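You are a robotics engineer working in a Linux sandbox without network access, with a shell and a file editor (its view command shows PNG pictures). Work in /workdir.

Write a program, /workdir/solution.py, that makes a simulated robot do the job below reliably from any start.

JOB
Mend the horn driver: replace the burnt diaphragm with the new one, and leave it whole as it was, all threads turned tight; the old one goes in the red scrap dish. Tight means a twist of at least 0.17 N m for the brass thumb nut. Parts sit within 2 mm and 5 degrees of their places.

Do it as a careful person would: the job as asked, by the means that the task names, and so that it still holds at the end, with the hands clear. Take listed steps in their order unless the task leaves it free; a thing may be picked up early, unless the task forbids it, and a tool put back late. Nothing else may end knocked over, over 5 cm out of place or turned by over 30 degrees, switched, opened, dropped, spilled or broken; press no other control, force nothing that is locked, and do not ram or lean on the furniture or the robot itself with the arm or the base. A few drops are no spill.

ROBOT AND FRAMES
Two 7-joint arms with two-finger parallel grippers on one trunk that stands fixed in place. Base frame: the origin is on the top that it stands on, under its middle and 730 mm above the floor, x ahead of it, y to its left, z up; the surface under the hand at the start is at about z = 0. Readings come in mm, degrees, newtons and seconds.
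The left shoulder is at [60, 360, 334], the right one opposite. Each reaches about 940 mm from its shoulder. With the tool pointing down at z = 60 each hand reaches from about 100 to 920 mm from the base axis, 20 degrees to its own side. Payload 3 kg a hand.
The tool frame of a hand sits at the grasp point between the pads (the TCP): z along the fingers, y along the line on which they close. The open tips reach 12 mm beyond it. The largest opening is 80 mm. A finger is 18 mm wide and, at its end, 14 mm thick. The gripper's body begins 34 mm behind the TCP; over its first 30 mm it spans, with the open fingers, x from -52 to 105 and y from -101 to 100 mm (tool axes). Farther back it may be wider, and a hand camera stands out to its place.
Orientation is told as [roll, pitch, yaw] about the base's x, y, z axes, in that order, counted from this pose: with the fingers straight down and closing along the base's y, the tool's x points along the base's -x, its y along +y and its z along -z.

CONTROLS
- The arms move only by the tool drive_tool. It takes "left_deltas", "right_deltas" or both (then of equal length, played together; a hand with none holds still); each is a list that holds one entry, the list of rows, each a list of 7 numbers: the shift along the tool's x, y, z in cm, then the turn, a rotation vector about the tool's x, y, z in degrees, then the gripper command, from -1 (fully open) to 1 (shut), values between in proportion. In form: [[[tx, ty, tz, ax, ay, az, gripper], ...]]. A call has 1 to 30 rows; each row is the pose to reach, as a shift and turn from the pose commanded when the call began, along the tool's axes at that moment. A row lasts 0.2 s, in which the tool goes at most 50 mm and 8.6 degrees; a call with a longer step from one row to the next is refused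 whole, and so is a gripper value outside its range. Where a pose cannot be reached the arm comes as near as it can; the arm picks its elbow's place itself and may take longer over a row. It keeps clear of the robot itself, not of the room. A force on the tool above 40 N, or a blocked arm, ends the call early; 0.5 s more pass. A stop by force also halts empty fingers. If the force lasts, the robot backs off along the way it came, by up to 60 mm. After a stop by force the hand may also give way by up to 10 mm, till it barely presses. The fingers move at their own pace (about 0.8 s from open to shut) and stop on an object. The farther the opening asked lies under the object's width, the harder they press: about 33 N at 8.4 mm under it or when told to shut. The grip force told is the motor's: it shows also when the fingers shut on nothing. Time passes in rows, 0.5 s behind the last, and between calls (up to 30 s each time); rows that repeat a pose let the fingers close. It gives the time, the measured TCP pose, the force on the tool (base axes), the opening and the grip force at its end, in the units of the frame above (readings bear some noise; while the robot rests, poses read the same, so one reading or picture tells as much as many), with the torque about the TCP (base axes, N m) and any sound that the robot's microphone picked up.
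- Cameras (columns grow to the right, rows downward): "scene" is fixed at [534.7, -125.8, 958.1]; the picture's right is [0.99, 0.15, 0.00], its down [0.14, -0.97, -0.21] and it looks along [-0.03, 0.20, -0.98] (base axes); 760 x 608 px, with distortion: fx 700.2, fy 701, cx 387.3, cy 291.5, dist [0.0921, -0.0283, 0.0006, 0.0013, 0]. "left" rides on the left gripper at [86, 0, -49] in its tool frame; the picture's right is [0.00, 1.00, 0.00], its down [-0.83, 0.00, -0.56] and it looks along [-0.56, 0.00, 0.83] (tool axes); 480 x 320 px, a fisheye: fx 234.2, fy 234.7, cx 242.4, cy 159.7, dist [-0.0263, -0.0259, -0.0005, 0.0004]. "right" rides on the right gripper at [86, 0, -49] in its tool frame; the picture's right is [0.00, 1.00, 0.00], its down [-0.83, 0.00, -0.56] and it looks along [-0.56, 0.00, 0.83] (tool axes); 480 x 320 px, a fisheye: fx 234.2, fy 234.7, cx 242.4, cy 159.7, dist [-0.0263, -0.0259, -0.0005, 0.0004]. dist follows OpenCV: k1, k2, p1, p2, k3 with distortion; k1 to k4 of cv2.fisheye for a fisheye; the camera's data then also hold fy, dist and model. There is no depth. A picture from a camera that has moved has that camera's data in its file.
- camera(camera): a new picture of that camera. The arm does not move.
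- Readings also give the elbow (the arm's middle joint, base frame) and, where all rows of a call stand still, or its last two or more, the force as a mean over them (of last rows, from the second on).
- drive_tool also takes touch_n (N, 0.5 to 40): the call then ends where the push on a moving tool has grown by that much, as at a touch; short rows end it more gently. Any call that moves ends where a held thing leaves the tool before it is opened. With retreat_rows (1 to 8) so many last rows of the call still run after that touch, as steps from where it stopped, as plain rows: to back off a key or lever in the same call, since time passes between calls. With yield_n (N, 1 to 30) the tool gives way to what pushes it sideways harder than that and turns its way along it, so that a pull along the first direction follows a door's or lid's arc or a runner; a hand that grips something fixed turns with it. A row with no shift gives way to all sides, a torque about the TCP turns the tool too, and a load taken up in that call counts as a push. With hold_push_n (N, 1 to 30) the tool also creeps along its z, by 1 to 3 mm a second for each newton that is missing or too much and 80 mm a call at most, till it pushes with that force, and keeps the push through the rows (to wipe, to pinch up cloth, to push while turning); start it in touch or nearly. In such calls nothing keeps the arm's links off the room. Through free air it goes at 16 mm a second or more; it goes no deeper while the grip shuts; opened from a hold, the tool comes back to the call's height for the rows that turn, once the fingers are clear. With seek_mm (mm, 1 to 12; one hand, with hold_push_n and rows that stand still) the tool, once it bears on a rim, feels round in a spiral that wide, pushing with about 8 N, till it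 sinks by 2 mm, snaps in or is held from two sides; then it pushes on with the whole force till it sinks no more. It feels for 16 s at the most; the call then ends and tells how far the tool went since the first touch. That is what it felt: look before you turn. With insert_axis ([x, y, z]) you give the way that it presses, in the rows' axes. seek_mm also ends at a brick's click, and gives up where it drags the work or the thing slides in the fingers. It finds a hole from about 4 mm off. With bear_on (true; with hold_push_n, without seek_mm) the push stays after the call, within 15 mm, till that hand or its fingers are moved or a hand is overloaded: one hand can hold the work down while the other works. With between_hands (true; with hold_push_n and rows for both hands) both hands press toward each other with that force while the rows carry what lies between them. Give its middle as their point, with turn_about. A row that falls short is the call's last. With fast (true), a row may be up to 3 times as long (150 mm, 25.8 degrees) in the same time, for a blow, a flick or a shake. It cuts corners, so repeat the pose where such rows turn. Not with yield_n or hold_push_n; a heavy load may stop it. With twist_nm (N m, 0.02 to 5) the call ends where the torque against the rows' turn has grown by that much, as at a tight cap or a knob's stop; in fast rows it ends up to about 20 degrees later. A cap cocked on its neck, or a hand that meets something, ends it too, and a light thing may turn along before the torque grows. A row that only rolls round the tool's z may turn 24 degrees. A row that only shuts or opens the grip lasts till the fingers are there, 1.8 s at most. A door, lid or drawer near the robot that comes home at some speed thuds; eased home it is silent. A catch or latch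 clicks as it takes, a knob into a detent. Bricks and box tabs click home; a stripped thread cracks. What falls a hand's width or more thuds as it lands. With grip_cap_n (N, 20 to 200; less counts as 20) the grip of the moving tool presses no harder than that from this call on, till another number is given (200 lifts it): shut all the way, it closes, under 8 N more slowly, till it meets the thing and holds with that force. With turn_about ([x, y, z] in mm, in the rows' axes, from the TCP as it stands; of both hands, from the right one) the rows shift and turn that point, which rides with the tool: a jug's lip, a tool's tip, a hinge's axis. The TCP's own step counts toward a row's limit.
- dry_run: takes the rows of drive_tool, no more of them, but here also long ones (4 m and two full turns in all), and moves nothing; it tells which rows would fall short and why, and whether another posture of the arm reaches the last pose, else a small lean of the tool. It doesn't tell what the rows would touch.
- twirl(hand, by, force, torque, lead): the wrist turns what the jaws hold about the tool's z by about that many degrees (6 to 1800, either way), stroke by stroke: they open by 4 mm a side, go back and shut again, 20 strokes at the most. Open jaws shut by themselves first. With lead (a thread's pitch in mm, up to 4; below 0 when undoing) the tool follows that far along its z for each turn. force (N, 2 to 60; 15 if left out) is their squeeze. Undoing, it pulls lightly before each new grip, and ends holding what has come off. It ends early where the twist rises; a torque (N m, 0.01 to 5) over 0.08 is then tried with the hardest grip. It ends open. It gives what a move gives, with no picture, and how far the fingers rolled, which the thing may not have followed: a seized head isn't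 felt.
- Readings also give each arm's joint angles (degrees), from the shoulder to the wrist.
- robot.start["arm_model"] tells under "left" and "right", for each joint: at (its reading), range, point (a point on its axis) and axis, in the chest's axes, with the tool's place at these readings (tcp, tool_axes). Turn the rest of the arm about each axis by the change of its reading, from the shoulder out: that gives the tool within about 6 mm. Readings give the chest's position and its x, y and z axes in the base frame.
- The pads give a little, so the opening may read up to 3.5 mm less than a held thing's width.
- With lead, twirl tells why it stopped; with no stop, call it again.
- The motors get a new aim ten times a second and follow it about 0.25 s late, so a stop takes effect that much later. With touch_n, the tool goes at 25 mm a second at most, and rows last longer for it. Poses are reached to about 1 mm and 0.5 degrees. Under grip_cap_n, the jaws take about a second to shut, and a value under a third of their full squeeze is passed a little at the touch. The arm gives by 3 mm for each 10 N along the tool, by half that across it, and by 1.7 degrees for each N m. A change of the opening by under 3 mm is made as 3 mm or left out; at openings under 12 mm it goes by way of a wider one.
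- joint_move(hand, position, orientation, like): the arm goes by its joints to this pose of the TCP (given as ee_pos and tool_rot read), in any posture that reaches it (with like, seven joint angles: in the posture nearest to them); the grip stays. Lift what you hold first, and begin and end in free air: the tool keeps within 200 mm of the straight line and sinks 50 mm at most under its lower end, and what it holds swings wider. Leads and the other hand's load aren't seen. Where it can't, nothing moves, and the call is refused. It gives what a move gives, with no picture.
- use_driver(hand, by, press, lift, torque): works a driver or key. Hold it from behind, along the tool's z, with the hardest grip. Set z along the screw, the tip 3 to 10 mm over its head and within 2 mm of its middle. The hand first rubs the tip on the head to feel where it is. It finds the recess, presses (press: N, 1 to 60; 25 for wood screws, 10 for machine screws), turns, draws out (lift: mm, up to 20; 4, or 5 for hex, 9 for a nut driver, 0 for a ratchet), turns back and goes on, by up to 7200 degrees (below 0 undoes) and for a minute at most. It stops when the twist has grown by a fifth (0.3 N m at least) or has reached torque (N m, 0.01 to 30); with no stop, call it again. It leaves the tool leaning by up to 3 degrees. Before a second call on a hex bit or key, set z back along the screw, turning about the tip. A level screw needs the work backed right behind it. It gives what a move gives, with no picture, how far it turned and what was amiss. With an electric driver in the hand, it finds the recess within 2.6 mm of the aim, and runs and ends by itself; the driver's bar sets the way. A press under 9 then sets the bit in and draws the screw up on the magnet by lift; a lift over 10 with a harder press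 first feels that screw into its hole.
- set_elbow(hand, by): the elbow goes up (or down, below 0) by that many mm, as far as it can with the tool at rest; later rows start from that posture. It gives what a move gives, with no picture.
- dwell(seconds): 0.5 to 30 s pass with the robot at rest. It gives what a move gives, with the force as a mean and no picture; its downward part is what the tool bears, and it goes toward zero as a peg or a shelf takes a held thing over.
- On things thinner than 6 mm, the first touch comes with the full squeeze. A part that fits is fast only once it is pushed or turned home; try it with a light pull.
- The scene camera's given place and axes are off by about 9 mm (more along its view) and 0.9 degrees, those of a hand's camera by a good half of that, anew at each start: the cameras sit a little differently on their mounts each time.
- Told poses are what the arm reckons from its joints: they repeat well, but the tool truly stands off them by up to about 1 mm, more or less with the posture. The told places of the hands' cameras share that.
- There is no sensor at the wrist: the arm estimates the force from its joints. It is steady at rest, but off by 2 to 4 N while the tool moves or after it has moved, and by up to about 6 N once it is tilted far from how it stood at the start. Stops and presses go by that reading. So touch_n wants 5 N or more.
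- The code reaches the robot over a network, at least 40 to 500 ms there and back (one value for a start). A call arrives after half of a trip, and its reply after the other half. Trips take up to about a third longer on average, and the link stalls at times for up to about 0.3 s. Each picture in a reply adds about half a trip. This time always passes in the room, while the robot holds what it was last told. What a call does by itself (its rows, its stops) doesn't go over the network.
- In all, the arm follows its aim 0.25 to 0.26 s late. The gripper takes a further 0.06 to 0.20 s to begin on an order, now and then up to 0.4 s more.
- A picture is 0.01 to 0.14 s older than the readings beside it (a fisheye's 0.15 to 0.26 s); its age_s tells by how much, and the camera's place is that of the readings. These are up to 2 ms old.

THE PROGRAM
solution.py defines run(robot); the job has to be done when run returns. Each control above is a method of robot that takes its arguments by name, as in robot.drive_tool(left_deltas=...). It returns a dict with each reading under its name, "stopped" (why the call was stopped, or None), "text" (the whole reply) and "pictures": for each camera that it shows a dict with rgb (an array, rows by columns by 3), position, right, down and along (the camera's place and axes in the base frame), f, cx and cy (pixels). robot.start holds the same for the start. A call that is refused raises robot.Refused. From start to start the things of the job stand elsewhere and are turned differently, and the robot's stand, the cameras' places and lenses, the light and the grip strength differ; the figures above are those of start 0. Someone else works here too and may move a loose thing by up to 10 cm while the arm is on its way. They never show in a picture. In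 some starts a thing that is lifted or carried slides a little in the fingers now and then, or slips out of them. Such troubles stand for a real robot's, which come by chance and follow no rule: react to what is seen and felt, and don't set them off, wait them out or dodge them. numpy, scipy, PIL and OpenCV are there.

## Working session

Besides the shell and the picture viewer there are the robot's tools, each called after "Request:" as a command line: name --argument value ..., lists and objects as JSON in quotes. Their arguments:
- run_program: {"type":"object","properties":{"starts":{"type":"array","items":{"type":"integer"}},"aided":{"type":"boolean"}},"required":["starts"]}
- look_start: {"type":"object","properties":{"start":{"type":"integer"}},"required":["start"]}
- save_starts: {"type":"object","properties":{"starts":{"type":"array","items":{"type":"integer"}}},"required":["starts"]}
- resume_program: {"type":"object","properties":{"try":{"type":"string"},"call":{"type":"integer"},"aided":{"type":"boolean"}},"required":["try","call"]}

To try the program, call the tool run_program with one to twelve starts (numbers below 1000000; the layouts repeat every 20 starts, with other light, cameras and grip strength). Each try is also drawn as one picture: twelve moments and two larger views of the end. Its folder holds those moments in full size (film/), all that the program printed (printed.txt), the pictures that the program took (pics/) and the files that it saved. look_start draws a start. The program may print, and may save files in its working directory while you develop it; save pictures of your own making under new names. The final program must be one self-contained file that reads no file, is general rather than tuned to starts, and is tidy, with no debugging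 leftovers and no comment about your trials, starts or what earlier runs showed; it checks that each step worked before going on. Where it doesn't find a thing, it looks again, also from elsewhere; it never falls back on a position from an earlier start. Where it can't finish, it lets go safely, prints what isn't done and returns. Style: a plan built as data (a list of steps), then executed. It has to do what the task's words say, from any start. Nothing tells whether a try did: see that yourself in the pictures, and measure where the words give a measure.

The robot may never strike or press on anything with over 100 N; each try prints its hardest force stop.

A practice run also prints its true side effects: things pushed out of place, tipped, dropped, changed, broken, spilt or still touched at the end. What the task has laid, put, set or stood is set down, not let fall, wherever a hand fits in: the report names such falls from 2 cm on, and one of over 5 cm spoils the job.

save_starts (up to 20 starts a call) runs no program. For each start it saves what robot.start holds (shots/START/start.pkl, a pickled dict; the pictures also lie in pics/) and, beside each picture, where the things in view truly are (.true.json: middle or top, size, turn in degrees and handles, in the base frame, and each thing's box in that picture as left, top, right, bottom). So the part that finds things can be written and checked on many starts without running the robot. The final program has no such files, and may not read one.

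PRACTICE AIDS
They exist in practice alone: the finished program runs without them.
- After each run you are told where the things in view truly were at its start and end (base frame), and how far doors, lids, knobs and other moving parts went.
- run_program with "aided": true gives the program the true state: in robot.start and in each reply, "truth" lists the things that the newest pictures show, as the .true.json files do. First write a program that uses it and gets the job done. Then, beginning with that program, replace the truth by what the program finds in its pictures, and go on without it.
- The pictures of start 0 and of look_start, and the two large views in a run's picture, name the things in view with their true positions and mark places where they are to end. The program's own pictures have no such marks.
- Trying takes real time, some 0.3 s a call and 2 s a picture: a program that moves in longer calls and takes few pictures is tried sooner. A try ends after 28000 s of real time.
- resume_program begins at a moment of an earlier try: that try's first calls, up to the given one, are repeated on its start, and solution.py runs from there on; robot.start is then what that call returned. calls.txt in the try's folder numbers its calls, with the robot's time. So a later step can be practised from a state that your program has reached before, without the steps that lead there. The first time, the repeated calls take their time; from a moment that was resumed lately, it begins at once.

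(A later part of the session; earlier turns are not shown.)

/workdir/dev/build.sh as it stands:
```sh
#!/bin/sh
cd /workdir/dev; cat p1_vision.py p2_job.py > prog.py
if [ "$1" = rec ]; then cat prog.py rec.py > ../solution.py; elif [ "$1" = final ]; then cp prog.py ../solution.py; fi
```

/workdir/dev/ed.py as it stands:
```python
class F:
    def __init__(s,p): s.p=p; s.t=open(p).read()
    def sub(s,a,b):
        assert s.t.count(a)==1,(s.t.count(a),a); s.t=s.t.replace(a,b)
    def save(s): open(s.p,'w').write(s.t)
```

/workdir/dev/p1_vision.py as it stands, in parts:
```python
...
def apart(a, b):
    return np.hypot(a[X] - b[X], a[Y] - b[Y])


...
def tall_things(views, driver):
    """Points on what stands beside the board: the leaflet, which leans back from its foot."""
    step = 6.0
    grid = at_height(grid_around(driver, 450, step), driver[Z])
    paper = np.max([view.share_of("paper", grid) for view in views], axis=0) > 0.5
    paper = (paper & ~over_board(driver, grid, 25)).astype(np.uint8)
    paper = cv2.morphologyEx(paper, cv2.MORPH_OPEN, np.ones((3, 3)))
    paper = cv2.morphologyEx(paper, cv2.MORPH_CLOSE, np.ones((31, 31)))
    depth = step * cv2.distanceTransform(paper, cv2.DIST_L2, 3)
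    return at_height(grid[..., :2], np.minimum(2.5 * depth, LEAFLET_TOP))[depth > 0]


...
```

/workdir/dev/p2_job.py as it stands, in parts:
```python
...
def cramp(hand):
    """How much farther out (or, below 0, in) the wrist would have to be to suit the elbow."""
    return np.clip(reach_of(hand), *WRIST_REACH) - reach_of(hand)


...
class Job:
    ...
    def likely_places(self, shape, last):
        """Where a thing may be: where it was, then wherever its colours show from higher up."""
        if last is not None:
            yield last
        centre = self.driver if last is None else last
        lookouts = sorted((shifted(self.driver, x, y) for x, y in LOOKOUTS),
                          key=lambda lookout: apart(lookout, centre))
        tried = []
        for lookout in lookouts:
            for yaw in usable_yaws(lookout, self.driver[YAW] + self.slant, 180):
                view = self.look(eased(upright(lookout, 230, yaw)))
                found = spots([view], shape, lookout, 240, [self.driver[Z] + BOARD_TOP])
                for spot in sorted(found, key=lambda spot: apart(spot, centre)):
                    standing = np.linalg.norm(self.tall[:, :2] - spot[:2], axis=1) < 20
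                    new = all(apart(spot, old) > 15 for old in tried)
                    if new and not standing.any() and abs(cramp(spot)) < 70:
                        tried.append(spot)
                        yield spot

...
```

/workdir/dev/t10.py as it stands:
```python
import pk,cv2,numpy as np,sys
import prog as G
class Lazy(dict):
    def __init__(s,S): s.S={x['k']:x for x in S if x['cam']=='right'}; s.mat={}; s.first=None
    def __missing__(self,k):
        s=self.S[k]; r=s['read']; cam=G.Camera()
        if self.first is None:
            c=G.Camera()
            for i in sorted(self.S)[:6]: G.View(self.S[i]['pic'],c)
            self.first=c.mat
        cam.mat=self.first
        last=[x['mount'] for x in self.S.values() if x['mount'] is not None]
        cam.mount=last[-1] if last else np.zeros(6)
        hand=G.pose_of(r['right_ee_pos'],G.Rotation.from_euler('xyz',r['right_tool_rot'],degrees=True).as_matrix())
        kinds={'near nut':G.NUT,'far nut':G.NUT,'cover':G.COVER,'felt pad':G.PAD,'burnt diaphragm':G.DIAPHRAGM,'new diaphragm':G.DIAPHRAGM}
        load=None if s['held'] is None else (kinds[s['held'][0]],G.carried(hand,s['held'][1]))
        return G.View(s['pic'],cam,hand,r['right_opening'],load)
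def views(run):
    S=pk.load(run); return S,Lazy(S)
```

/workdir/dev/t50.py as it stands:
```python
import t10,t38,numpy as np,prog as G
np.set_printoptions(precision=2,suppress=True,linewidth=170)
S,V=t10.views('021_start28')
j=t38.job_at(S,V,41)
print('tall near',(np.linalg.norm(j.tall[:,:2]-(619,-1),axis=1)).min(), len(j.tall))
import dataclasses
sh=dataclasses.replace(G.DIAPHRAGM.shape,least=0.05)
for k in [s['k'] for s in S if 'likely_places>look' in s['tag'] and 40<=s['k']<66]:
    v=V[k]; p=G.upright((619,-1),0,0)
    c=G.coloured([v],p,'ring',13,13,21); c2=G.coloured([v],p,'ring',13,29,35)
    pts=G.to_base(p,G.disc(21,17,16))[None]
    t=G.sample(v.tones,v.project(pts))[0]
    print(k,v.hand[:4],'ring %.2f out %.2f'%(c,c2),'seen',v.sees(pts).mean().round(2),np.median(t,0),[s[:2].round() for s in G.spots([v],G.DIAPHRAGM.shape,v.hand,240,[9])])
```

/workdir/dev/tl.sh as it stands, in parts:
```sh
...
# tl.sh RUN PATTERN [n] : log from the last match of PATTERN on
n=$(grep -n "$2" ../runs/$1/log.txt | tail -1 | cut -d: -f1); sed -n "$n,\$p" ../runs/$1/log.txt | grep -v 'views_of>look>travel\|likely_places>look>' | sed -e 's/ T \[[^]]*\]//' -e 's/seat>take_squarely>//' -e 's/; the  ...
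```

View /workdir/pics/s.png

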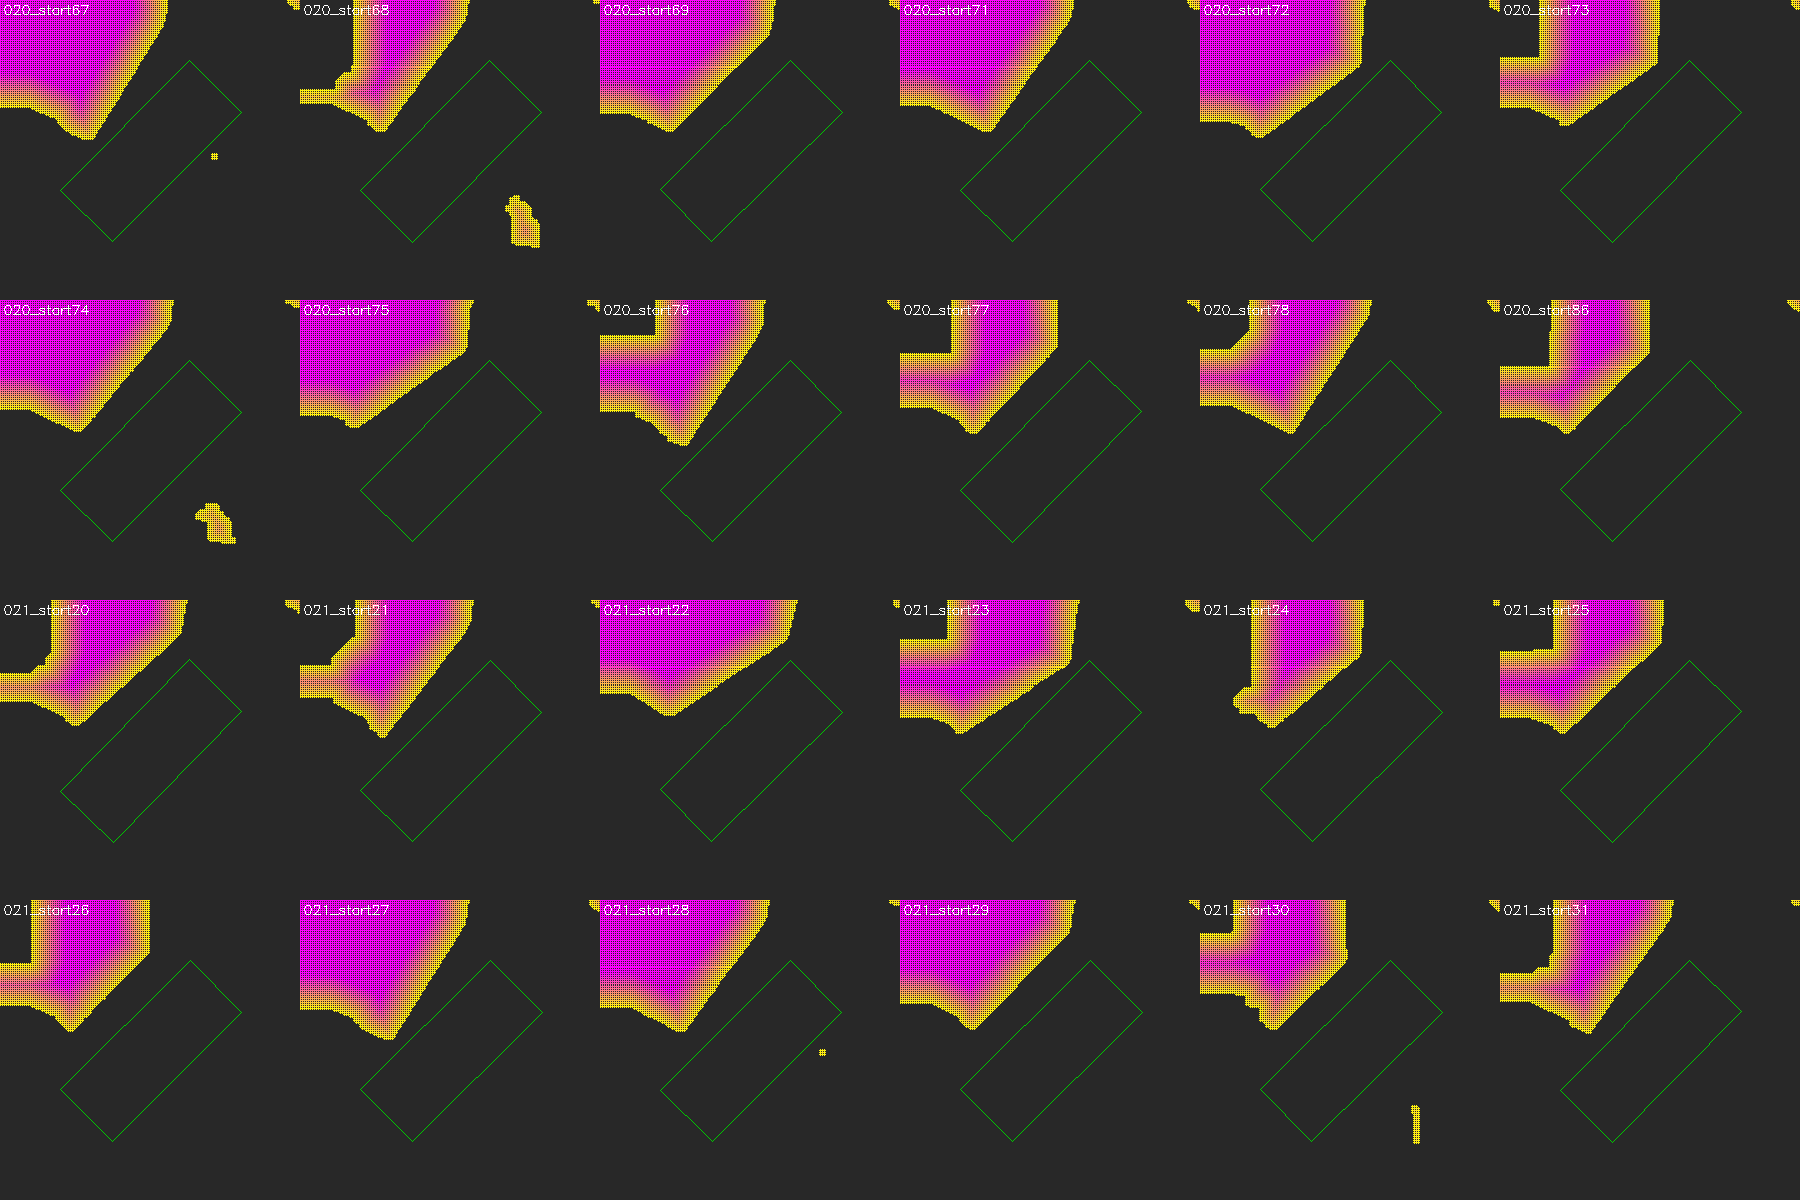

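```bash
cd /workdir/dev; cat > /tmp/e.py <<'E'
from ed import F
v=F('p1_vision.py')
v.sub('''    depth = step * cv2.distanceTransform(paper, cv2.DIST_L2, 3)
''','''    _, blots = cv2.connectedComponents(paper)
    paper *= np.bincount(blots.ravel())[blots] * step ** 2 > 100 ** 2
    depth = step * cv2.distanceTransform(paper, cv2.DIST_L2, 3)
''')
v.save()
j=F('p2_job.py')
j.sub('''                    standing = np.linalg.norm(self.tall[:, :2] - spot[:2], axis=1) < 20
                    new = all(apart(spot, old) > 15 for old in tried)
                    if new and not standing.any() and abs(cramp(spot)) < 70:
''','''                    on_leaflet = any(apart(spot, point) < 6 and point[Z] > 40 for point in self.tall)
                    new = all(apart(spot, old) > 15 for old in tried)
                    if new and not on_leaflet and abs(cramp(spot)) < 70:
''')
j.save()
E
PYTHONPATH=. python3 /tmp/e.py; ./build.sh; python3 t50.py | head -2; cat ../runs/021_start27/printed.txt; grep -n 'STOP\|!!!!' ../runs/021_start27/log.txt | cut -c1-260 | grep -v 'set_down>move\|seat>move' | head -40
```

```text
tall near 360.23022895618044 4043
40 [417.4   5.8 228.7  45.2] ring 0.91 out 0.00 seen 1.0 [ 0.42 -0.06 -0.29] [array([536., 165.]), array([610.,  -3.])]
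park felt pad: the felt pad slipped out of the fingers
park felt pad: the felt pad slipped out of the fingers
seat felt pad: the fingers met something on the way to the felt pad
seat far nut: the far nut slipped out of the fingers
seat far nut: the far nut slipped out of the fingers
seat far nut: the far nut is no longer where it was
The horn driver is mended.
49:43 t 116.4 park>lay_aside>set_down>_move>move>move 20 {'touch_n': 6} [368.9, -165.1, 27.7] [-0.1, -0.1, 45.1] F [0.4, 0.4, 2.1] T [0.02, 0.03, 0.13] op 23.7 19.4 j [155, -52, 10, 26] STOP stopped in row 17 (right hand): the force on the tool changed by as m
89:78 t 225.1 park>lay_aside>set_down>_move>move>move 20 {'touch_n': 6} [399.4, -137.3, 23.5] [0.0, 0.0, 44.0] F [0.4, -0.7, 2.1] T [0.18, 0.06, 0.03] op 24.4 18.2 j [149, -48, 13, 24] STOP stopped in row 19 (right hand): the force on the tool changed by as mu
119:104 t 277.4 park>lay_aside>set_down>_move>move>move 20 {'touch_n': 6} [286.0, -53.1, 27.9] [0.0, -0.1, 45.0] F [0.8, 0.6, 0.2] T [0.03, -0.07, 0.07] op 53.6 18.8 j [154, -44, 10, 42] STOP stopped in row 20 (right hand): the force on the tool changed by as 
150:!!!!! park felt pad: the felt pad slipped out of the fingers
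171:!!!!! park felt pad: the felt pad slipped out of the fingers
194:163 t 388.7 park>lay_aside>set_down>_move>move>move 19 {'touch_n': 6} [350.6, -99.5, 25.2] [0.0, -10.4, 104.7] F [0.9, -0.1, 0.7] T [0.1, 0.18, -0.09] op 28.8 17.3 j [148, -97, 50, -11] STOP stopped in row 4 (right hand): the force on the tool changed by a
234:198 t 452.3 scrap>set_down>_move>move>move 19 {'touch_n': 6} [575.5, 157.1, 32.3] [-0.1, 0.0, 44.8] F [0.4, -0.6, 0.6] T [-0.02, -0.07, 0.09] op 43.2 18.7 j [75, 52, 58, -23] STOP stopped in row 5 (right hand): the force on the tool changed by as much as w
273:230 t 513.6 seat>_move>move>move 13 {'touch_n': 6} [416.5, 7.7, 67.5] [-0.1, -0.1, 45.1] F [0.8, 0.3, 1.7] T [0.08, 0.1, 0.1] op 42.8 18.6 j [130, 60, 41, -39] STOP stopped in row 12 (right hand): the force on the tool changed by as much as was asked; the 
314:267 t 593.9 seat>take_squarely>turn_over>move 20 {'touch_n': 6} [310.0, -135.2, 23.5] [-0.1, -0.2, -45.1] F [1.0, -0.5, 2.4] T [0.03, 0.05, 0.04] op 29.0 18.6 j [123, -25, 25, 36] STOP stopped in row 19 (left hand): the force on the tool changed by as much
329:281 t 623.9 seat>take_squarely>take>reach_for>_move>move>move 7 {'touch_n': 8} [309.9, -135.9, 45.4] [-0.2, 0.1, 44.9] F [-0.1, -0.1, 3.7] T [0.2, -0.07, 0.12] op 55.9 0.0 j [165, -24, 5, 14] STOP stopped in row 3 (right hand): the force on the tool change
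330:282 t 625.0 seat>take_squarely>take>reach_for>_move>move>move 15 {'touch_n': 6} [309.5, -135.9, 45.5] [-0.3, 0.1, 44.9] F [-0.2, 0.3, 2.0] T [0.19, -0.2, 0.07] op 55.9 0.1 j [165, -24, 5, 14] STOP stopped in row 2 (right hand): the force on the tool change
331:!!!!! seat felt pad: the fingers met something on the way to the felt pad
360:306 t 667.6 seat>_move>move>move 11 {'touch_n': 6} [416.3, 8.0, 79.1] [-0.3, 0.5, 44.5] F [-0.7, 0.0, 0.8] T [-0.11, -0.29, -0.03] op 29.2 18.3 j [134, -21, 27, 16] STOP stopped in row 9 (right hand): the force on the tool changed by as much as was asked; 
408:341 t 738.9 seat>_move>move>move 19 {'touch_n': 6} [416.1, 7.6, 73.1] [0.2, 0.0, 45.1] F [0.5, -0.4, 2.1] T [0.16, 0.02, -0.19] op 54.1 19.6 j [132, 45, 33, -31] STOP stopped in row 18 (right hand): the force on the tool changed by as much as was asked; th
444:370 t 790.0 seat>_move>move>move 14 {'touch_n': 6} [388.4, -20.8, 99.1] [0.0, -0.3, 45.0] F [0.2, 1.0, 1.1] T [-0.23, -0.02, 0.01] op 23.7 18.7 j [140, 42, 32, -29] STOP stopped in row 11 (right hand): the force on the tool changed by as much as was asked;
509:!!!!! seat far nut: the far nut slipped out of the fingers
530:!!!!! seat far nut: the far nut slipped out of the fingers
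540:!!!!! seat far nut: the far nut is no longer where it was
563:471 t 1030.8 seat>take_squarely>lay_aside>set_down>_move>move>move 20 {'touch_n': 6} [399.1, -137.1, 23.2] [0.2, -0.1, 44.5] F [-1.6, 0.4, 1.6] T [-0.06, -0.38, -0.01] op 23.7 18.2 j [146, 69, 24, -60] STOP stopped in row 20 (right hand): the force on the 
590:493 t 1071.3 seat>_move>move>move 14 {'touch_n': 6} [443.8, 34.3, 99.5] [-0.1, 0.3, 44.6] F [0.6, -1.0, 0.7] T [0.24, -0.04, 0.05] op 23.7 18.9 j [124, 44, 41, -28] STOP stopped in row 11 (right hand): the force on the tool changed by as much as was asked;
652:!!!!! The horn driver is mended.
```

```bash
cd /workdir/dev; cat ../runs/021_start26/printed.txt; grep -n -B6 'did not get where' ../runs/021_start26/log.txt | cut -c1-330 | head -40
```

```text
park felt pad: the felt pad slipped out of the fingers
seat far nut: the far nut slipped out of the fingers
seat far nut: the far nut slipped out of the fingers
seat far nut: the far nut slipped out of the fingers
seat far nut: the hand did not get where it was sent
The horn driver is mended.
561-472 t 1141.8 seat>take_squarely>take>reach_for>_move>move>move 6 {'touch_n': 6} [309.7, -136.5, 23.1] [-0.1, 0.0, 45.2] F [-0.4, -2.3, 1.0] T [0.26, -0.1, 0.1] op 40.0 0.0 j [164, 3, 0, -6]  
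562-    REACHED far nut  [312.5, -135.1, 9.1, 44.8, 0.0, 0.0] | err [0.5, -0.1, 0.1] true [312.0, -135.0, 16.0] yaw 13.0 tilt 0
563-473 t 1143.8 seat>take_squarely>take>jaws 1 {'grip_cap_n': 21.0} [309.8, -136.5, 23.2] [-0.1, 0.0, 45.2] F [-0.5, -2.4, 1.4] T [0.25, -0.09, 0.1] op 24.2 21.8 j [164, 3, 0, -6]  
564-474 t 1145.4 seat>take_squarely>take>_move>move>move 4 {'touch_n': 15} [309.5, -136.5, 31.2] [-0.1, 0.0, 45.2] F [1.4, -1.6, -0.3] T [0.17, 0.15, -0.11] op 24.2 21.3 j [165, 3, 1, -6]  
565-475 t 1147.8 seat>take_squarely>take>rise>_move>move>move 8  [309.6, -136.8, 135.3] [-0.1, 0.0, 45.2] F [0.6, -0.7, -0.6] T [0.12, 0.11, -0.01] op 24.2 21.6 j [168, -2, 24, -2]  
566-476 t 1150.2 seat>look_before>look>travel>_move>move>move 8  [434.9, 25.8, 135.0] [-0.1, 0.0, 45.3] F [-0.9, -0.9, -1.5] T [0.05, -0.25, -0.09] op 24.2 21.8 j [130, 0, 34, 1]  
567:!!!!! seat far nut: the hand did not get where it was sent
```

```bash
cd /workdir/dev; sed -n '1,20p;128,200p' ../runs/021_start27/log.txt | sed -e 's/ T \[[^]]*\]//' -e 's/; the commanded pose.*//' -e 's/_move>move>move/mv/' -e 's/_find>find>search/F/'| cut -c1-200; echo ...; sed -n '322,334p' ../runs/021_start27/log.txt | cut -c1-230;  echo; sed -n 545,575p ../runs/021_start26/log.txt | sed -e 's/ T \[[^]]*\]//' -e 's/; the commanded pose.*//' -e 's/_move>move>move/mv/' -e 's/_find>find>search/F/'| cut -c1-200
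```

```text
===== survey real 0
1 t 1.8 survey>rest_left>move 6  [612.3, 310.4, 420.4] [0.0, 0.1, -0.1] F [1.1, -0.7, 1.6] op 80.0 0.1 j [107, 0, 74, 5]  
2 t 4.0 survey>rest_left>move 8  [519.7, 480.6, 419.8] [0.0, 0.1, -0.1] F [1.8, 0.6, 0.8] op 80.0 0.1 j [122, -3, 73, -13]  
3 t 4.8 survey>jaws 1  [666.0, -204.0, 368.5] [0.0, 0.0, 0.0] F [0.0, 0.9, 0.8] op 80.0 0.0 j [97, -1, 71, 15]  
4 t 5.9 survey>mv 2  [666.0, -204.0, 368.5] [0.0, 0.0, 0.0] F [0.0, 0.8, 0.9] op 80.0 0.1 j [97, -1, 71, 15]  
5 PIC 0 survey
6 t 9.2 survey>look>travel>mv 12  [444.8, 25.4, 290.0] [0.1, -0.2, 45.1] F [-0.3, -1.0, -0.2] op 80.0 0.1 j [123, -1, 55, 0]  
7 PIC 1 survey>look>snap
8 t 11.3 survey>look>travel>mv 4  [440.3, 24.0, 219.7] [0.1, 0.0, 45.5] F [0.5, -1.1, 2.3] op 80.0 0.0 j [127, -4, 46, 2]  
9 PIC 2 survey>look>snap
10 t 14.7 survey>look>travel>mv 13  [440.7, -18.5, 159.9] [0.2, -0.1, -44.8] F [0.4, -0.1, 0.0] op 80.0 0.1 j [135, -4, 35, 89]  
11 PIC 3 survey>look>snap
12 t 18.2 survey>look>travel>mv 13  [440.3, 23.8, 140.3] [0.2, -0.1, 45.2] F [-0.3, -2.2, 0.4] op 80.0 0.0 j [129, -11, 35, 8]  
13 PIC 4 survey>look>snap
14 t 19.8 survey>look>travel>mv 4  [440.1, 24.3, 150.1] [-0.1, -19.9, 45.5] F [1.1, 0.5, 1.3] op 80.0 0.1 j [142, -21, 7, 16]  
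15 PIC 5 survey>look>snap
16 t 23.6 survey>look>travel>mv 15  [398.3, 24.2, 149.9] [0.0, -0.1, 135.6] F [-0.1, -0.7, -0.4] op 80.0 0.0 j [135, -17, 36, -75]  
17 PIC 6 survey>look>snap
    DRIVER [416.9, 7.4, 0.5, 44.8, 0.0, 0.0] ([417.0, 7.0, 51.0], 45.0) mount [1.9, -2.6, 4.0, -0.2, 0.2, 0.8]
===== unscrew near nut real 73
    FOUND s=0.98 c=1.00 cover  [285.8, -53.1, 9.5, 44.8, 0.0, 0.0] | err [-0.2, -0.1, 0.5] true [286.0, -53.0, 21.0] yaw 45.0 tilt 0
===== park felt pad real 1280
113 t 296.5 park>F>views_of>look>travel>mv 17  [387.7, 15.3, 134.4] [0.0, -0.1, 165.1] F [0.8, -0.3, 0.7] op 79.6 0.0 j [137, -24, 34, -100]  
114 PIC 25 park>F>views_of>look>snap
115 t 300.7 park>F>views_of>look>travel>mv 17  [437.7, 28.9, 134.9] [0.2, 0.2, 45.0] F [-1.1, -0.7, 0.6] op 79.6 0.0 j [129, -13, 35, 10]  
116 PIC 26 park>F>views_of>look>snap
    PADOFF [0.3, -0.3]
    DRIVER [416.6, 7.5, 0.5, 44.6, 0.0, 0.0] ([417.0, 7.0, 51.0], 45.0) mount [1.9, -2.6, 4.0, -0.2, 0.2, 0.8]
    FOUND s=0.90 c=1.00 felt pad  [416.9, 7.2, 63.5, 44.6, 0.0, 0.0] | err [-0.1, 0.2, 0.5] true [417.0, 7.0, 69.0] yaw 45.0 tilt 0
117 t 302.4 park>take>reach_for>travel>mv 3  [416.7, 7.5, 134.7] [0.2, -0.2, 45.0] F [0.3, 0.0, 0.0] op 62.1 0.0 j [135, -11, 32, 9]  
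118 t 304.4 park>take>reach_for>travel>mv 7 {'touch_n': 10} [416.6, 7.6, 108.2] [0.2, -0.2, 44.9] F [0.9, 0.0, 1.8] op 56.6 0.0 j [135, -15, 29, 11]  
119 PIC 27 park>take>reach_for>snap
120 t 306.7 park>take>reach_for>mv 7 {'touch_n': 8} [416.8, 7.4, 86.3] [0.2, -0.2, 44.9] F [-1.1, -0.5, 0.1] op 56.6 0.0 j [134, -18, 27, 13]  
121 t 308.5 park>take>reach_for>mv 6 {'touch_n': 6} [416.4, 7.6, 80.0] [0.2, -0.2, 44.9] F [-0.4, -0.5, 1.4] op 56.6 0.1 j [134, -18, 26, 14]  
122 t 309.5 park>take>reach_for>settle>move 2  [416.4, 7.6, 80.0] [0.2, -0.2, 44.9] F [-0.4, -0.5, 1.4] op 56.6 0.1 j [134, -18, 26, 14]  
123 t 310.5 park>take>reach_for>settle>move 2  [417.4, 6.5, 80.1] [0.2, -0.2, 44.9] F [-0.1, 0.3, 1.1] op 56.6 0.0 j [134, -18, 26, 14]  
    REACHED felt pad  [416.8, 7.2, 63.5, 44.6, 0.0, 0.0] | err [-0.2, 0.2, 0.5] true [417.0, 7.0, 69.0] yaw 45.0 tilt 0
124 t 312.7 park>take>jaws 1 {'grip_cap_n': 21.0} [417.3, 6.6, 80.4] [0.3, -0.2, 44.9] F [-0.6, 0.6, 0.9] op 30.4 17.0 j [134, -18, 26, 14]  
125 t 314.4 park>take>mv 5 {'touch_n': 15} [417.5, 6.7, 91.1] [0.3, -0.2, 44.9] F [0.7, 0.7, 0.5] op 29.2 18.6 j [134, -17, 27, 13]  
#### DROP felt pad [-0.1, -0.3, 134.5]
126 t 316.2 park>take>rise>_move 6  [416.9, 6.8, 134.7] [-0.1, 0.0, 45.0] F [1.2, -0.3, 0.4] op 50.4 0.0 j [135, -12, 33, 9]  
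127 t 319.0 park>take>rise>_move>jaws 1  [417.0, 6.8, 134.5] [-0.1, 0.0, 44.9] F [1.2, -0.3, 0.5] op 0.0 18.5 j [135, -12, 33, 9]  
!!!!! park felt pad: the felt pad slipped out of the fingers
128 t 320.0 recover>jaws 1  [417.0, 6.8, 134.4] [-0.1, 0.0, 44.9] F [1.2, -0.3, 0.4] op 12.0 0.1 j [135, -12, 33, 9]  
129 t 323.9 park>F>views_of>look>travel>mv 16  [388.6, 14.9, 135.4] [-0.1, 0.1, 164.6] F [-1.1, -0.5, 1.4] op 79.8 0.1 j [137, -23, 33, -100]  
130 PIC 28 park>F>views_of>look>snap
131 t 327.9 park>F>views_of>look>travel>mv 16  [438.8, 27.7, 135.0] [0.2, 0.1, 44.5] F [0.7, 0.5, 1.1] op 79.8 0.0 j [129, -13, 35, 10]  
132 PIC 29 park>F>views_of>look>snap
    PADOFF [0.8, -0.0]
    DRIVER [416.2, 7.3, 0.5, 44.7, 0.0, 0.0] ([417.0, 7.0, 51.0], 45.0) mount [1.9, -2.6, 4.0, -0.2, 0.2, 0.8]
    FOUND s=0.70 c=1.00 felt pad  [417.0, 7.3, 63.5, 44.7, 0.0, 0.0] | err [-0.0, 0.3, 0.5] true [417.0, 7.0, 69.0] yaw 45.0 tilt 0
133 t 329.4 park>take>reach_for>travel>mv 2  [417.6, 6.8, 135.4] [0.2, -0.2, 44.6] F [0.3, 1.5, 1.1] op 62.6 0.1 j [135, -11, 32, 9]  
134 t 331.4 park>take>reach_for>travel>mv 7 {'touch_n': 10} [417.3, 7.2, 109.0] [0.2, -0.2, 44.6] F [0.2, -1.1, 1.6] op 55.9 0.0 j [135, -14, 29, 11]  
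135 PIC 30 park>take>reach_for>snap
136 t 333.7 park>take>reach_for>mv 7 {'touch_n': 8} [416.9, 7.2, 86.8] [0.2, -0.2, 44.6] F [-0.6, 1.1, 1.4] op 55.9 0.1 j [134, -17, 26, 13]  
137 t 335.5 park>take>reach_for>mv 6 {'touch_n': 6} [416.7, 7.3, 81.3] [0.2, -0.2, 44.6] F [0.7, 1.1, 0.9] op 55.9 0.1 j [134, -18, 26, 14]  
    REACHED felt pad  [416.6, 7.4, 63.5, 44.7, 0.0, 0.0] | err [-0.4, 0.4, 0.5] true [417.0, 7.0, 69.0] yaw 45.0 tilt 0
138 t 337.5 park>take>jaws 1 {'grip_cap_n': 21.0} [416.7, 7.3, 81.4] [0.2, -0.2, 44.6] F [0.6, -0.6, 5.3] op 29.7 15.7 j [134, -18, 26, 14]  
139 t 339.1 park>take>mv 5 {'touch_n': 15} [417.0, 7.3, 91.3] [0.2, -0.3, 44.6] F [-0.3, 0.8, 0.2] op 29.0 18.8 j [135, -16, 27, 13]  
140 t 340.5 park>take>rise>mv 4  [416.3, 7.3, 135.3] [0.2, -0.3, 44.6] F [0.6, -0.6, 1.6] op 28.8 18.2 j [135, -11, 32, 9]  
#### DROP felt pad [-68.9, -22.6, 134.5]
141 t 342.4 park>lay_aside>bare_places>look_before>look>travel>_move 6  [372.3, -79.2, 135.1] [0.3, 0.0, 44.6] F [-0.5, -0.5, 0.0] op 49.9 0.1 j [153, 0, 27, -2]  
142 t 345.0 park>lay_aside>bare_places>look_before>look>travel>_move>jaws 1  [372.3, -79.1, 134.9] [0.2, 0.1, 44.6] F [-0.5, -0.5, 0.0] op 0.0 10.1 j [153, 0, 27, -2]  
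!!!!! park felt pad: the felt pad slipped out of the fingers
143 t 346.1 recover>jaws 1  [372.3, -79.1, 134.9] [0.2, 0.1, 44.6] F [-0.4, -0.5, 0.0] op 12.0 0.1 j [153, 0, 27, -2]  
144 t 350.1 park>F>views_of>look>travel>mv 17  [342.7, -70.5, 135.1] [-0.1, 0.1, 164.7] F [2.1, -0.3, 2.4] op 79.8 0.1 j [156, 2, 26, -120]  
145 PIC 31 park>F>views_of>look>snap
146 t 354.1 park>F>views_of>look>travel>mv 16  [393.3, -56.9, 135.1] [0.0, 0.1, 44.8] F [0.5, 0.6, 0.3] op 79.8 0.0 j [147, -4, 28, 0]  
147 PIC 32 park>F>views_of>look>snap
    FOUND s=0.96 c=1.00 felt pad UPTURNED [369.8, -76.7, 6.5, 44.6, 0.0, 0.0] | err [-0.2, 0.3, -2.5] true [370.0, -77.0, 15.0] yaw -119.0 tilt 180
148 t 357.5 park>take>reach_for>travel>suit_elbow set_elbow right [394.1, -57.4, 135.3] [0.0, -0.2, 44.7] op 79.8 j [-45.7, 57.9, 84.9, 140.8, -71.9, 62.5, 44.4] None
149 t 358.7 park>take>reach_for>travel>mv 3  [366.1, -79.8, 135.5] [-0.1, -10.4, 44.8] F [0.1, 0.0, -0.3] op 59.8 0.2 j [152, -85, 53, 52]  
150 t 362.9 park>take>reach_for>travel>mv 18 {'touch_n': 10} [366.1, -79.3, 52.0] [-0.1, -10.3, 44.7] F [0.7, -0.3, 1.0] op 55.9 0.1 j [148, -100, 49, 59]  
151 PIC 33 park>take>reach_for>snap
152 t 365.2 park>take>reach_for>mv 7 {'touch_n': 8} [368.7, -77.2, 30.7] [-0.1, -10.3, 44.7] F [0.8, 0.1, 0.6] op 55.9 0.0 j [146, -103, 48, 60]  
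153 t 367.0 park>take>reach_for>mv 6 {'touch_n': 6} [368.9, -75.9, 24.7] [-0.1, -10.3, 44.7] F [0.3, -1.3, 1.2] op 55.9 0.0 j [146, -104, 48, 61]  
154 t 368.0 park>take>reach_for>settle>move 2  [369.9, -76.8, 24.9] [-0.1, -10.3, 44.7] F [0.2, -1.0, 0.9] op 55.9 0.0 j [146, -104, 48, 61]  
    REACHED felt pad UPTURNED [369.6, -76.7, 6.5, 44.6, 0.0, 0.0] | err [-0.4, 0.3, -2.5] true [370.0, -77.0, 15.0] yaw -119.0 tilt 180
155 t 370.2 park>take>jaws 1 {'grip_cap_n': 21.0} [369.9, -76.9, 25.0] [-0.1, -10.3, 44.7] F [0.2, -1.0, 0.9] op 29.9 17.7 j [146, -104, 48, 61]  
156 t 371.7 park>take>mv 4 {'touch_n': 15} [370.0, -76.7, 32.4] [-0.1, -10.3, 44.7] F [-1.4, 0.7, 1.0] op 29.0 17.9 j [146, -103, 49, 60]  
157 t 373.9 park>take>rise>mv 8  [369.7, -77.4, 135.2] [0.1, -10.3, 44.7] F [0.6, 0.3, 1.1] op 28.8 18.2 j [152, -84, 52, 51]  
158 t 376.5 park>lay_aside>bare_places>look_before>look>travel>mv 10  [342.8, -70.8, 135.3] [-0.1, 0.2, 104.5] F [0.4, 1.3, 1.5] op 28.8 18.1 j [149, -74, 64, -10]  
159 PIC 34 park>lay_aside>bare_places>look_before>look>snap
160 t 377.9 park>lay_aside>set_down>travel>mv 3  [350.4, -100.3, 135.8] [-0.1, -10.4, 104.7] F [0.3, 0.9, 1.2] op 28.8 18.3 j [154, -78, 58, -17]  
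161 t 382.6 park>lay_aside>set_down>travel>mv 20 {'touch_n': 10} [350.9, -99.7, 45.0] [-0.1, -10.4, 104.7] F [0.4, -0.6, 0.0] op 28.8 17.7 j [150, -93, 51, -12]  
162 t 387.2 park>lay_aside>set_down>mv 20 {'touch_n': 6} [350.6, -99.6, 25.7] [-0.1, -10.4, 104.7] F [0.2, -0.5, 1.2] op 28.8 17.9 j [148, -97, 50, -12]  
163 t 388.7 park>lay_aside>set_down>mv 19 {'touch_n': 6} [350.6, -99.5, 25.2] [0.0, -10.4, 104.7] F [0.9, -0.1, 0.7] op 28.8 17.3 j [148, -97, 50, -11] STOP stopped in row 4 (right hand): the force on
164 t 389.7 park>lay_aside>set_down>release>jaws 1  [350.6, -99.5, 25.2] [0.0, -10.4, 104.7] F [0.9, -0.1, 0.7] op 51.8 0.0 j [148, -97, 50, -11]  
165 t 391.1 park>lay_aside>set_down>release>mv 4  [351.6, -104.1, 48.8] [0.0, -10.4, 104.7] F [0.4, 0.7, 0.4] op 51.8 0.0 j [150, -92, 51, -13]  
166 t 392.7 park>lay_aside>set_down>release>jaws 1 {'grip_cap_n': 21.0} [351.6, -104.1, 48.7] [0.0, -10.4, 104.7] F [0.4, 0.7, 0.3] op 28.8 0.0 j [150, -92, 51, -13]  
167 t 394.7 park>lay_aside>set_down>release>rise>mv 7  [352.0, -104.2, 135.3] [0.0, -10.3, 104.7] F [0.4, -0.5, 0.8] op 28.8 0.0 j [154, -77, 57, -18]  
168 t 397.4 park>F>views_of>look>travel>mv 10  [321.4, -92.0, 135.7] [-0.1, 0.3, 164.6] F [0.8, 1.1, 1.7] op 80.0 0.0 j [154, -78, 68, -68]  
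169 PIC 35 park>F>views_of>look>snap
...
275 PIC 57 seat>take_squarely>_find>find>search>views_of>look>snap
276 t 616.4 seat>take_squarely>_find>find>search>views_of>look>travel>_move>move>move 17  [331.4, -114.1, 131.5] [-0.5, 0.3, 44.8] F [0.2, 0.3, 0.6] T [-0.04, -0.11, -0.07] op 80.0 0.1 j [162, 5, 24, -6]  
277 PIC 58 seat>take_squarely>_find>find>search>views_of>look>snap
    FOUND s=0.98 c=1.00 felt pad  [309.7, -134.5, 9.5, 44.8, 0.0, 0.0] | err [-0.3, -0.5, 0.5] true [310.0, -134.0, 15.0] yaw 144.0 tilt 0
278 t 618.2 seat>take_squarely>take>reach_for>travel>_move>move>move 3  [309.5, -135.7, 132.1] [-0.4, 0.1, 44.9] F [0.3, -0.1, 1.2] T [-0.01, 0.13, 0.05] op 55.9 0.1 j [168, 9, 23, -9]  
279 t 622.4 seat>take_squarely>take>reach_for>travel>_move>move>move 18 {'touch_n': 10} [309.6, -136.3, 50.1] [-0.4, 0.1, 44.9] F [0.9, -1.2, -0.9] T [0.32, 0.03, 0.05] op 55.9 0.0 j [165, -22, 6, 13]  
280 PIC 59 seat>take_squarely>take>reach_for>snap
281 t 623.9 seat>take_squarely>take>reach_for>_move>move>move 7 {'touch_n': 8} [309.9, -135.9, 45.4] [-0.2, 0.1, 44.9] F [-0.1, -0.1, 3.7] T [0.2, -0.07, 0.12] op 55.9 0.0 j [165, -24, 5, 14] STOP stopped in row 3 (right hand): th
282 t 625.0 seat>take_squarely>take>reach_for>_move>move>move 15 {'touch_n': 6} [309.5, -135.9, 45.5] [-0.3, 0.1, 44.9] F [-0.2, 0.3, 2.0] T [0.19, -0.2, 0.07] op 55.9 0.1 j [165, -24, 5, 14] STOP stopped in row 2 (right hand): th
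!!!!! seat felt pad: the fingers met something on the way to the felt pad
283 t 626.0 recover>jaws 1  [310.4, -135.8, 45.5] [-0.2, 0.1, 45.0] F [0.2, 0.5, 2.1] T [0.19, -0.18, 0.04] op 67.9 0.0 j [165, -24, 5, 14]  
284 t 628.0 recover>rise>_move>move>move 7  [310.0, -136.2, 134.8] [-0.3, 0.1, 44.9] F [0.6, 0.1, 1.0] T [0.03, 0.07, -0.12] op 68.1 0.1 j [168, 11, 24, -11]  
285 t 632.0 seat>_find>find>search>views_of>look>travel>_move>move>move 17  [281.5, -126.5, 135.1] [5.8, -3.1, 164.4] F [0.6, -0.1, 1.1] T [0.01, -0.02, -0.04] op 80.0 0.1 j [166, 3, 32, -120]  

457 t 1106.9 seat>take_squarely>turn_over>move 20 {'touch_n': 6} [312.2, -135.6, 22.4] [0.0, -0.3, -45.2] F [-0.6, -1.5, 0.0] op 24.4 22.4 j [123, -25, 25, 35] STOP stopped in row 18 (left hand): the 
458 t 1108.3 seat>take_squarely>turn_over>jaws 1  [312.2, -135.7, 22.4] [0.0, -0.3, -45.2] F [-0.4, -1.8, -0.1] op 40.3 0.1 j [123, -25, 25, 35]  
459 t 1110.5 seat>take_squarely>turn_over>move 7  [312.2, -135.8, 62.4] [0.0, -0.3, -45.2] F [-0.4, -0.3, -0.2] op 40.3 0.1 j [125, -22, 28, 33]  
460 t 1113.8 seat>take_squarely>turn_over>rest_left>move 13  [312.3, -137.3, 420.0] [0.3, -0.1, -45.1] F [-0.6, -0.1, -1.6] op 40.3 0.0 j [106, 0, 74, 18]  
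461 t 1118.6 seat>take_squarely>turn_over>rest_left>move 20  [500.2, 423.2, 423.2] [0.0, 0.0, -3.9] F [-0.4, -1.2, -0.8] op 40.3 0.0 j [127, -4, 74, -9]  
462 t 1120.0 seat>take_squarely>turn_over>rest_left>move 3  [518.3, 478.8, 422.7] [0.1, 0.0, 0.1] F [-2.7, -0.3, -1.6] op 40.3 0.0 j [122, -4, 74, -11]  
463 t 1124.9 seat>take_squarely>F>views_of>look>travel>mv 20  [297.6, -161.6, 149.9] [5.8, -1.4, 150.3] F [1.6, -3.2, 0.5] op 80.1 0.1 j [168, -9, 35, -104]  
464 t 1126.2 seat>take_squarely>F>views_of>look>travel>mv 3  [279.1, -129.8, 135.0] [5.9, -3.2, 165.1] F [-0.1, -1.9, 0.0] op 80.1 0.1 j [166, -6, 33, -114]  
465 PIC 97 seat>take_squarely>F>views_of>look>snap
466 t 1130.8 seat>take_squarely>F>views_of>look>travel>mv 17  [329.6, -115.7, 134.5] [-0.3, -0.1, 45.1] F [0.5, -0.9, -0.6] op 80.1 0.0 j [163, -1, 24, -2]  
467 PIC 98 seat>take_squarely>F>views_of>look>snap
    FOUND s=0.92 c=1.00 far nut  [312.4, -135.1, 9.1, 44.8, 0.0, 0.0] | err [0.4, -0.1, 0.1] true [312.0, -135.0, 16.0] yaw 13.0 tilt 0
468 t 1132.8 seat>take_squarely>take>reach_for>travel>mv 2  [309.3, -136.4, 135.1] [-0.1, -0.1, 45.2] F [0.8, -1.1, -0.5] op 64.0 0.1 j [168, 0, 24, -3]  
469 t 1137.2 seat>take_squarely>take>reach_for>travel>mv 18 {'touch_n': 10} [309.8, -136.5, 51.1] [-0.1, 0.0, 45.2] F [0.1, -1.1, 0.0] op 40.0 0.0 j [166, 3, 5, -5]  
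470 PIC 99 seat>take_squarely>take>reach_for>snap
471 t 1139.8 seat>take_squarely>take>reach_for>mv 7 {'touch_n': 8} [309.4, -136.6, 29.2] [-0.1, 0.0, 45.2] F [0.4, -2.4, 0.8] op 40.0 0.0 j [165, 3, 1, -6]  
472 t 1141.8 seat>take_squarely>take>reach_for>mv 6 {'touch_n': 6} [309.7, -136.5, 23.1] [-0.1, 0.0, 45.2] F [-0.4, -2.3, 1.0] op 40.0 0.0 j [164, 3, 0, -6]  
    REACHED far nut  [312.5, -135.1, 9.1, 44.8, 0.0, 0.0] | err [0.5, -0.1, 0.1] true [312.0, -135.0, 16.0] yaw 13.0 tilt 0
473 t 1143.8 seat>take_squarely>take>jaws 1 {'grip_cap_n': 21.0} [309.8, -136.5, 23.2] [-0.1, 0.0, 45.2] F [-0.5, -2.4, 1.4] op 24.2 21.8 j [164, 3, 0, -6]  
474 t 1145.4 seat>take_squarely>take>mv 4 {'touch_n': 15} [309.5, -136.5, 31.2] [-0.1, 0.0, 45.2] F [1.4, -1.6, -0.3] op 24.2 21.3 j [165, 3, 1, -6]  
475 t 1147.8 seat>take_squarely>take>rise>mv 8  [309.6, -136.8, 135.3] [-0.1, 0.0, 45.2] F [0.6, -0.7, -0.6] op 24.2 21.6 j [168, -2, 24, -2]  
476 t 1150.2 seat>look_before>look>travel>mv 8  [434.9, 25.8, 135.0] [-0.1, 0.0, 45.3] F [-0.9, -0.9, -1.5] op 24.2 21.8 j [130, 0, 34, 1]  
!!!!! seat far nut: the hand did not get where it was sent
477 t 1152.2 seat>lay_aside>bare_places>look_before>look>travel>mv 6  [421.3, -121.3, 134.9] [0.0, -0.2, 44.9] F [1.0, -1.1, 0.0] op 24.2 21.6 j [150, 0, 27, -12]  
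478 PIC 100 seat>lay_aside>bare_places>look_before>look>snap
479 t 1153.9 seat>lay_aside>set_down>travel>mv 3  [400.0, -142.7, 135.1] [0.2, 0.0, 44.8] F [1.6, -2.5, 0.8] op 24.2 22.0 j [156, 0, 26, -12]  
480 t 1158.7 seat>lay_aside>set_down>travel>mv 20 {'touch_n': 10} [400.1, -142.3, 39.9] [0.2, 0.0, 44.9] F [-0.5, -2.1, 0.2] op 24.2 22.0 j [153, 8, 10, -18]  
481 t 1163.5 seat>lay_aside>set_down>mv 20 {'touch_n': 6} [400.3, -142.4, 23.2] [0.2, 0.0, 44.8] F [-0.9, -0.6, 0.4] op 24.2 21.1 j [152, 9, 7, -19] STOP stopped in row 20 (right hand): the force on t
482 t 1164.6 seat>lay_aside>set_down>release>jaws 1  [400.3, -142.4, 23.1] [0.2, 0.0, 44.9] F [-1.0, -0.2, 0.2] op 36.4 0.0 j [152, 9, 7, -19]  
483 t 1166.4 seat>lay_aside>set_down>release>mv 5  [399.9, -142.1, 47.5] [0.2, 0.0, 44.9] F [-1.3, -0.5, -0.5] op 36.4 0.0 j [154, 7, 11, -18]  
484 t 1168.6 seat>lay_aside>set_down>release>jaws 1 {'grip_cap_n': 21.0} [399.9, -142.0, 47.3] [0.2, 0.0, 44.9] F [-1.3, -0.6, -0.4] op 12.2 0.1 j [154, 7, 11, -18]  
```

```bash
cd /workdir/dev; sed -n '460,470p' ../runs/021_start26/calls.txt | cut -c1-400; ls ../runs/021_start26; cat rec.py | head -80
```

```text
460 1118.6 s drive_tool
461 1120.0 s drive_tool
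462 1124.9 s drive_tool
463 1126.2 s drive_tool
464 1126.5 s camera
465 1130.8 s drive_tool
466 1131.1 s camera
467 1132.8 s drive_tool
468 1137.2 s drive_tool
469 1137.5 s camera
470 1139.8 s drive_tool
calls.txt
film
film.png
log.txt
pics
printed.txt
snaps.pk
solution.py


# ======== development recorder (not part of the program)
import pickle as _pickle, time as _time, sys as _sys, traceback as _tb
_LOG = open('log.txt', 'w'); _T0 = _time.time()
def _log(*a): print(*a, file=_LOG, flush=True)
def _r(p): return None if p is None else np.round(np.asarray(p, float), 1).tolist()
class _Rec:
    def __init__(s, robot):
        s.r = robot; s.start = robot.start; s.Refused = robot.Refused; s.n = 0; s.k = 0; s.last = robot.start; s.truth = robot.start.get('truth') or []
        if 'right_opening' not in s.start: s.start = s.last = robot.dwell(seconds=0.5)
        s.f = open('snaps.pk', 'wb'); s.job = None
    def who(s):
        f = _sys._getframe(2); names = []
        while f and f.f_code.co_name not in ('carry_out', 'run', '_run0'):
            if f.f_code.co_name not in ('<genexpr>', '<listcomp>', 'drive', 'call', 'wrapped'): names.append(f.f_code.co_name)
            f = f.f_back
        return '>'.join(names[::-1])
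    def drive_tool(s, **kw):
        s.n += 1; h = 'left' if 'left_deltas' in kw else 'right'; w = s.who()
        try: l = s.last = s.r.drive_tool(**kw)
        except s.Refused as e:
            _log(s.n, w, 'REFUSED', e); raise
        rows = kw[h + '_deltas'][0]
        _log(s.n, 't', l['clock'], w, len(rows), {k: v for k, v in kw.items() if 'deltas' not in k} or '', l[h + '_ee_pos'], l[h + '_tool_rot'], 'F', l[h + '_wrist_force'], 'T', l[h + '_torque'], 'op', l[h + '_opening'], l[h + '_finger_force'], 'j', [round(l[h + '_joint angles'][i]) for i in (3, 4, 5, 6)], ('STOP ' + str(l['stopped'])) if l['stopped'] else '', ('SOUND ' + str(l['sound'])) if l.get('sound') else '')
        return l
    def camera(s, **kw):
        s.n += 1; w = s.who(); r = s.r.camera(**kw); s.truth = r.get('truth') or []
        j = s.job
        _pickle.dump(dict(k=s.k, call=s.n, tag=w, cam=kw['camera'], pic=r['pictures'][kw['camera']], truth=r.get('truth'), read={k: v for k, v in s.last.items() if k not in ('pictures', 'truth', 'text')},
                          mount=None if j is None else j.camera.mount.copy(), driver=None if j is None or j.driver is None else j.driver.copy(),
                          held=None if j is None or j.held is None else (j.held.name, j.hold.copy()), parts=None if j is None else {n: None if p.pose is None else p.pose.copy() for n, p in j.parts.items()}), s.f); s.f.flush()
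        _log(s.n, 'PIC', s.k, w); s.k += 1
        return r
    def __getattr__(s, name):
        def call(**kw):
            s.n += 1
            try: l = getattr(s.r, name)(**kw)
            except s.Refused as e:
                _log(s.n, name, 'REFUSED', e); raise
            if name != 'dry_run': s.last = l
            h = kw.get('hand', 'right')
            _log(s.n, 't', l.get('clock'), s.who(), name, h, l.get(h + '_ee_pos'), l.get(h + '_tool_rot'), 'op', l.get(h + '_opening'), 'j', l.get(h + '_joint angles'), l.get('stopped'))
            return l
        return call
_NAMES = {'near nut': 'thumb nut', 'far nut': 'thumb nut', 'cover': 'driver cover', 'felt pad': 'felt pad', 'burnt diaphragm': 'burnt dia', 'new diaphragm': 'new dia'}
def _true(job, name, near):
    c = [t for t in job.robot.truth if name in t['name'] and 'centre' in t]
    if not c or near is None: return None
    return min(c, key=lambda t: np.linalg.norm(np.array(t['centre'][:2]) - near[:2]))
def _cmp(job, part, pose, tag):
    t = _true(job, _NAMES[part.name], pose)
    mid = to_base(pose, (0, 0, part.kind.height / 2))
    _log('   ', tag, part.name, 'UPTURNED' if part.upturned else '', _r(pose), *(('| err', _r(mid - t['centre']), 'true', t['centre'], 'yaw', t.get('yaw'), 'tilt', t.get('tilt')) if t else ()))
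def _wrap(name, after):
    old = getattr(Job, name)
    def wrapped(self, *a, **k):
        self.robot.job = self
        out = old(self, *a, **k)
        try: after(self, *a)
        except Exception: _log(_tb.format_exc())
        return out
    wrapped.__name__ = name
    setattr(Job, name, wrapped)
def _drv(job, *a):
    t = _true(job, 'magnet', job.driver); _log('    DRIVER', _r(job.driver), t and (t['centre'], t.get('yaw')), 'mount', _r(job.camera.mount))
def _dish(job):
    t = _true(job, 'dish', job.dish); _log('    DISH', _r(job.dish), t and (t['centre'], t.get('yaw')))
_find0 = Job.find
def _find(self, part):
    views = _find0(self, part)
    if part.name == 'felt pad' and apart(part.pose, self.driver) < 6: _log('    PADOFF', _r(part.pose[:2] - self.driver[:2])); _drv(self)
    _cmp(self, part, part.pose, 'FOUND s=%.2f c=%.2f' % (support(views, self.shape_at(part, part.pose), part.pose), coloured(views, part.pose, *part.kind.shape.patches[0][:4])))
    return views
Job.find = _find
_wrap('reach_for', lambda j, p, *a: _cmp(j, p, p.pose, 'REACHED'))
_wrap('measure_slide', lambda j, v: (_log('    HOLD', _r(j.hold)), _cmp(j, j.held, carried(j.arm.pose, j.hold), 'HELD')))
_wrap('find_driver', _drv); _wrap('check_driver', _drv); _wrap('find_dish', _dish); _wrap('snap', lambda j: None)
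_carry0 = carry_out
def carry_out(job, step):
```

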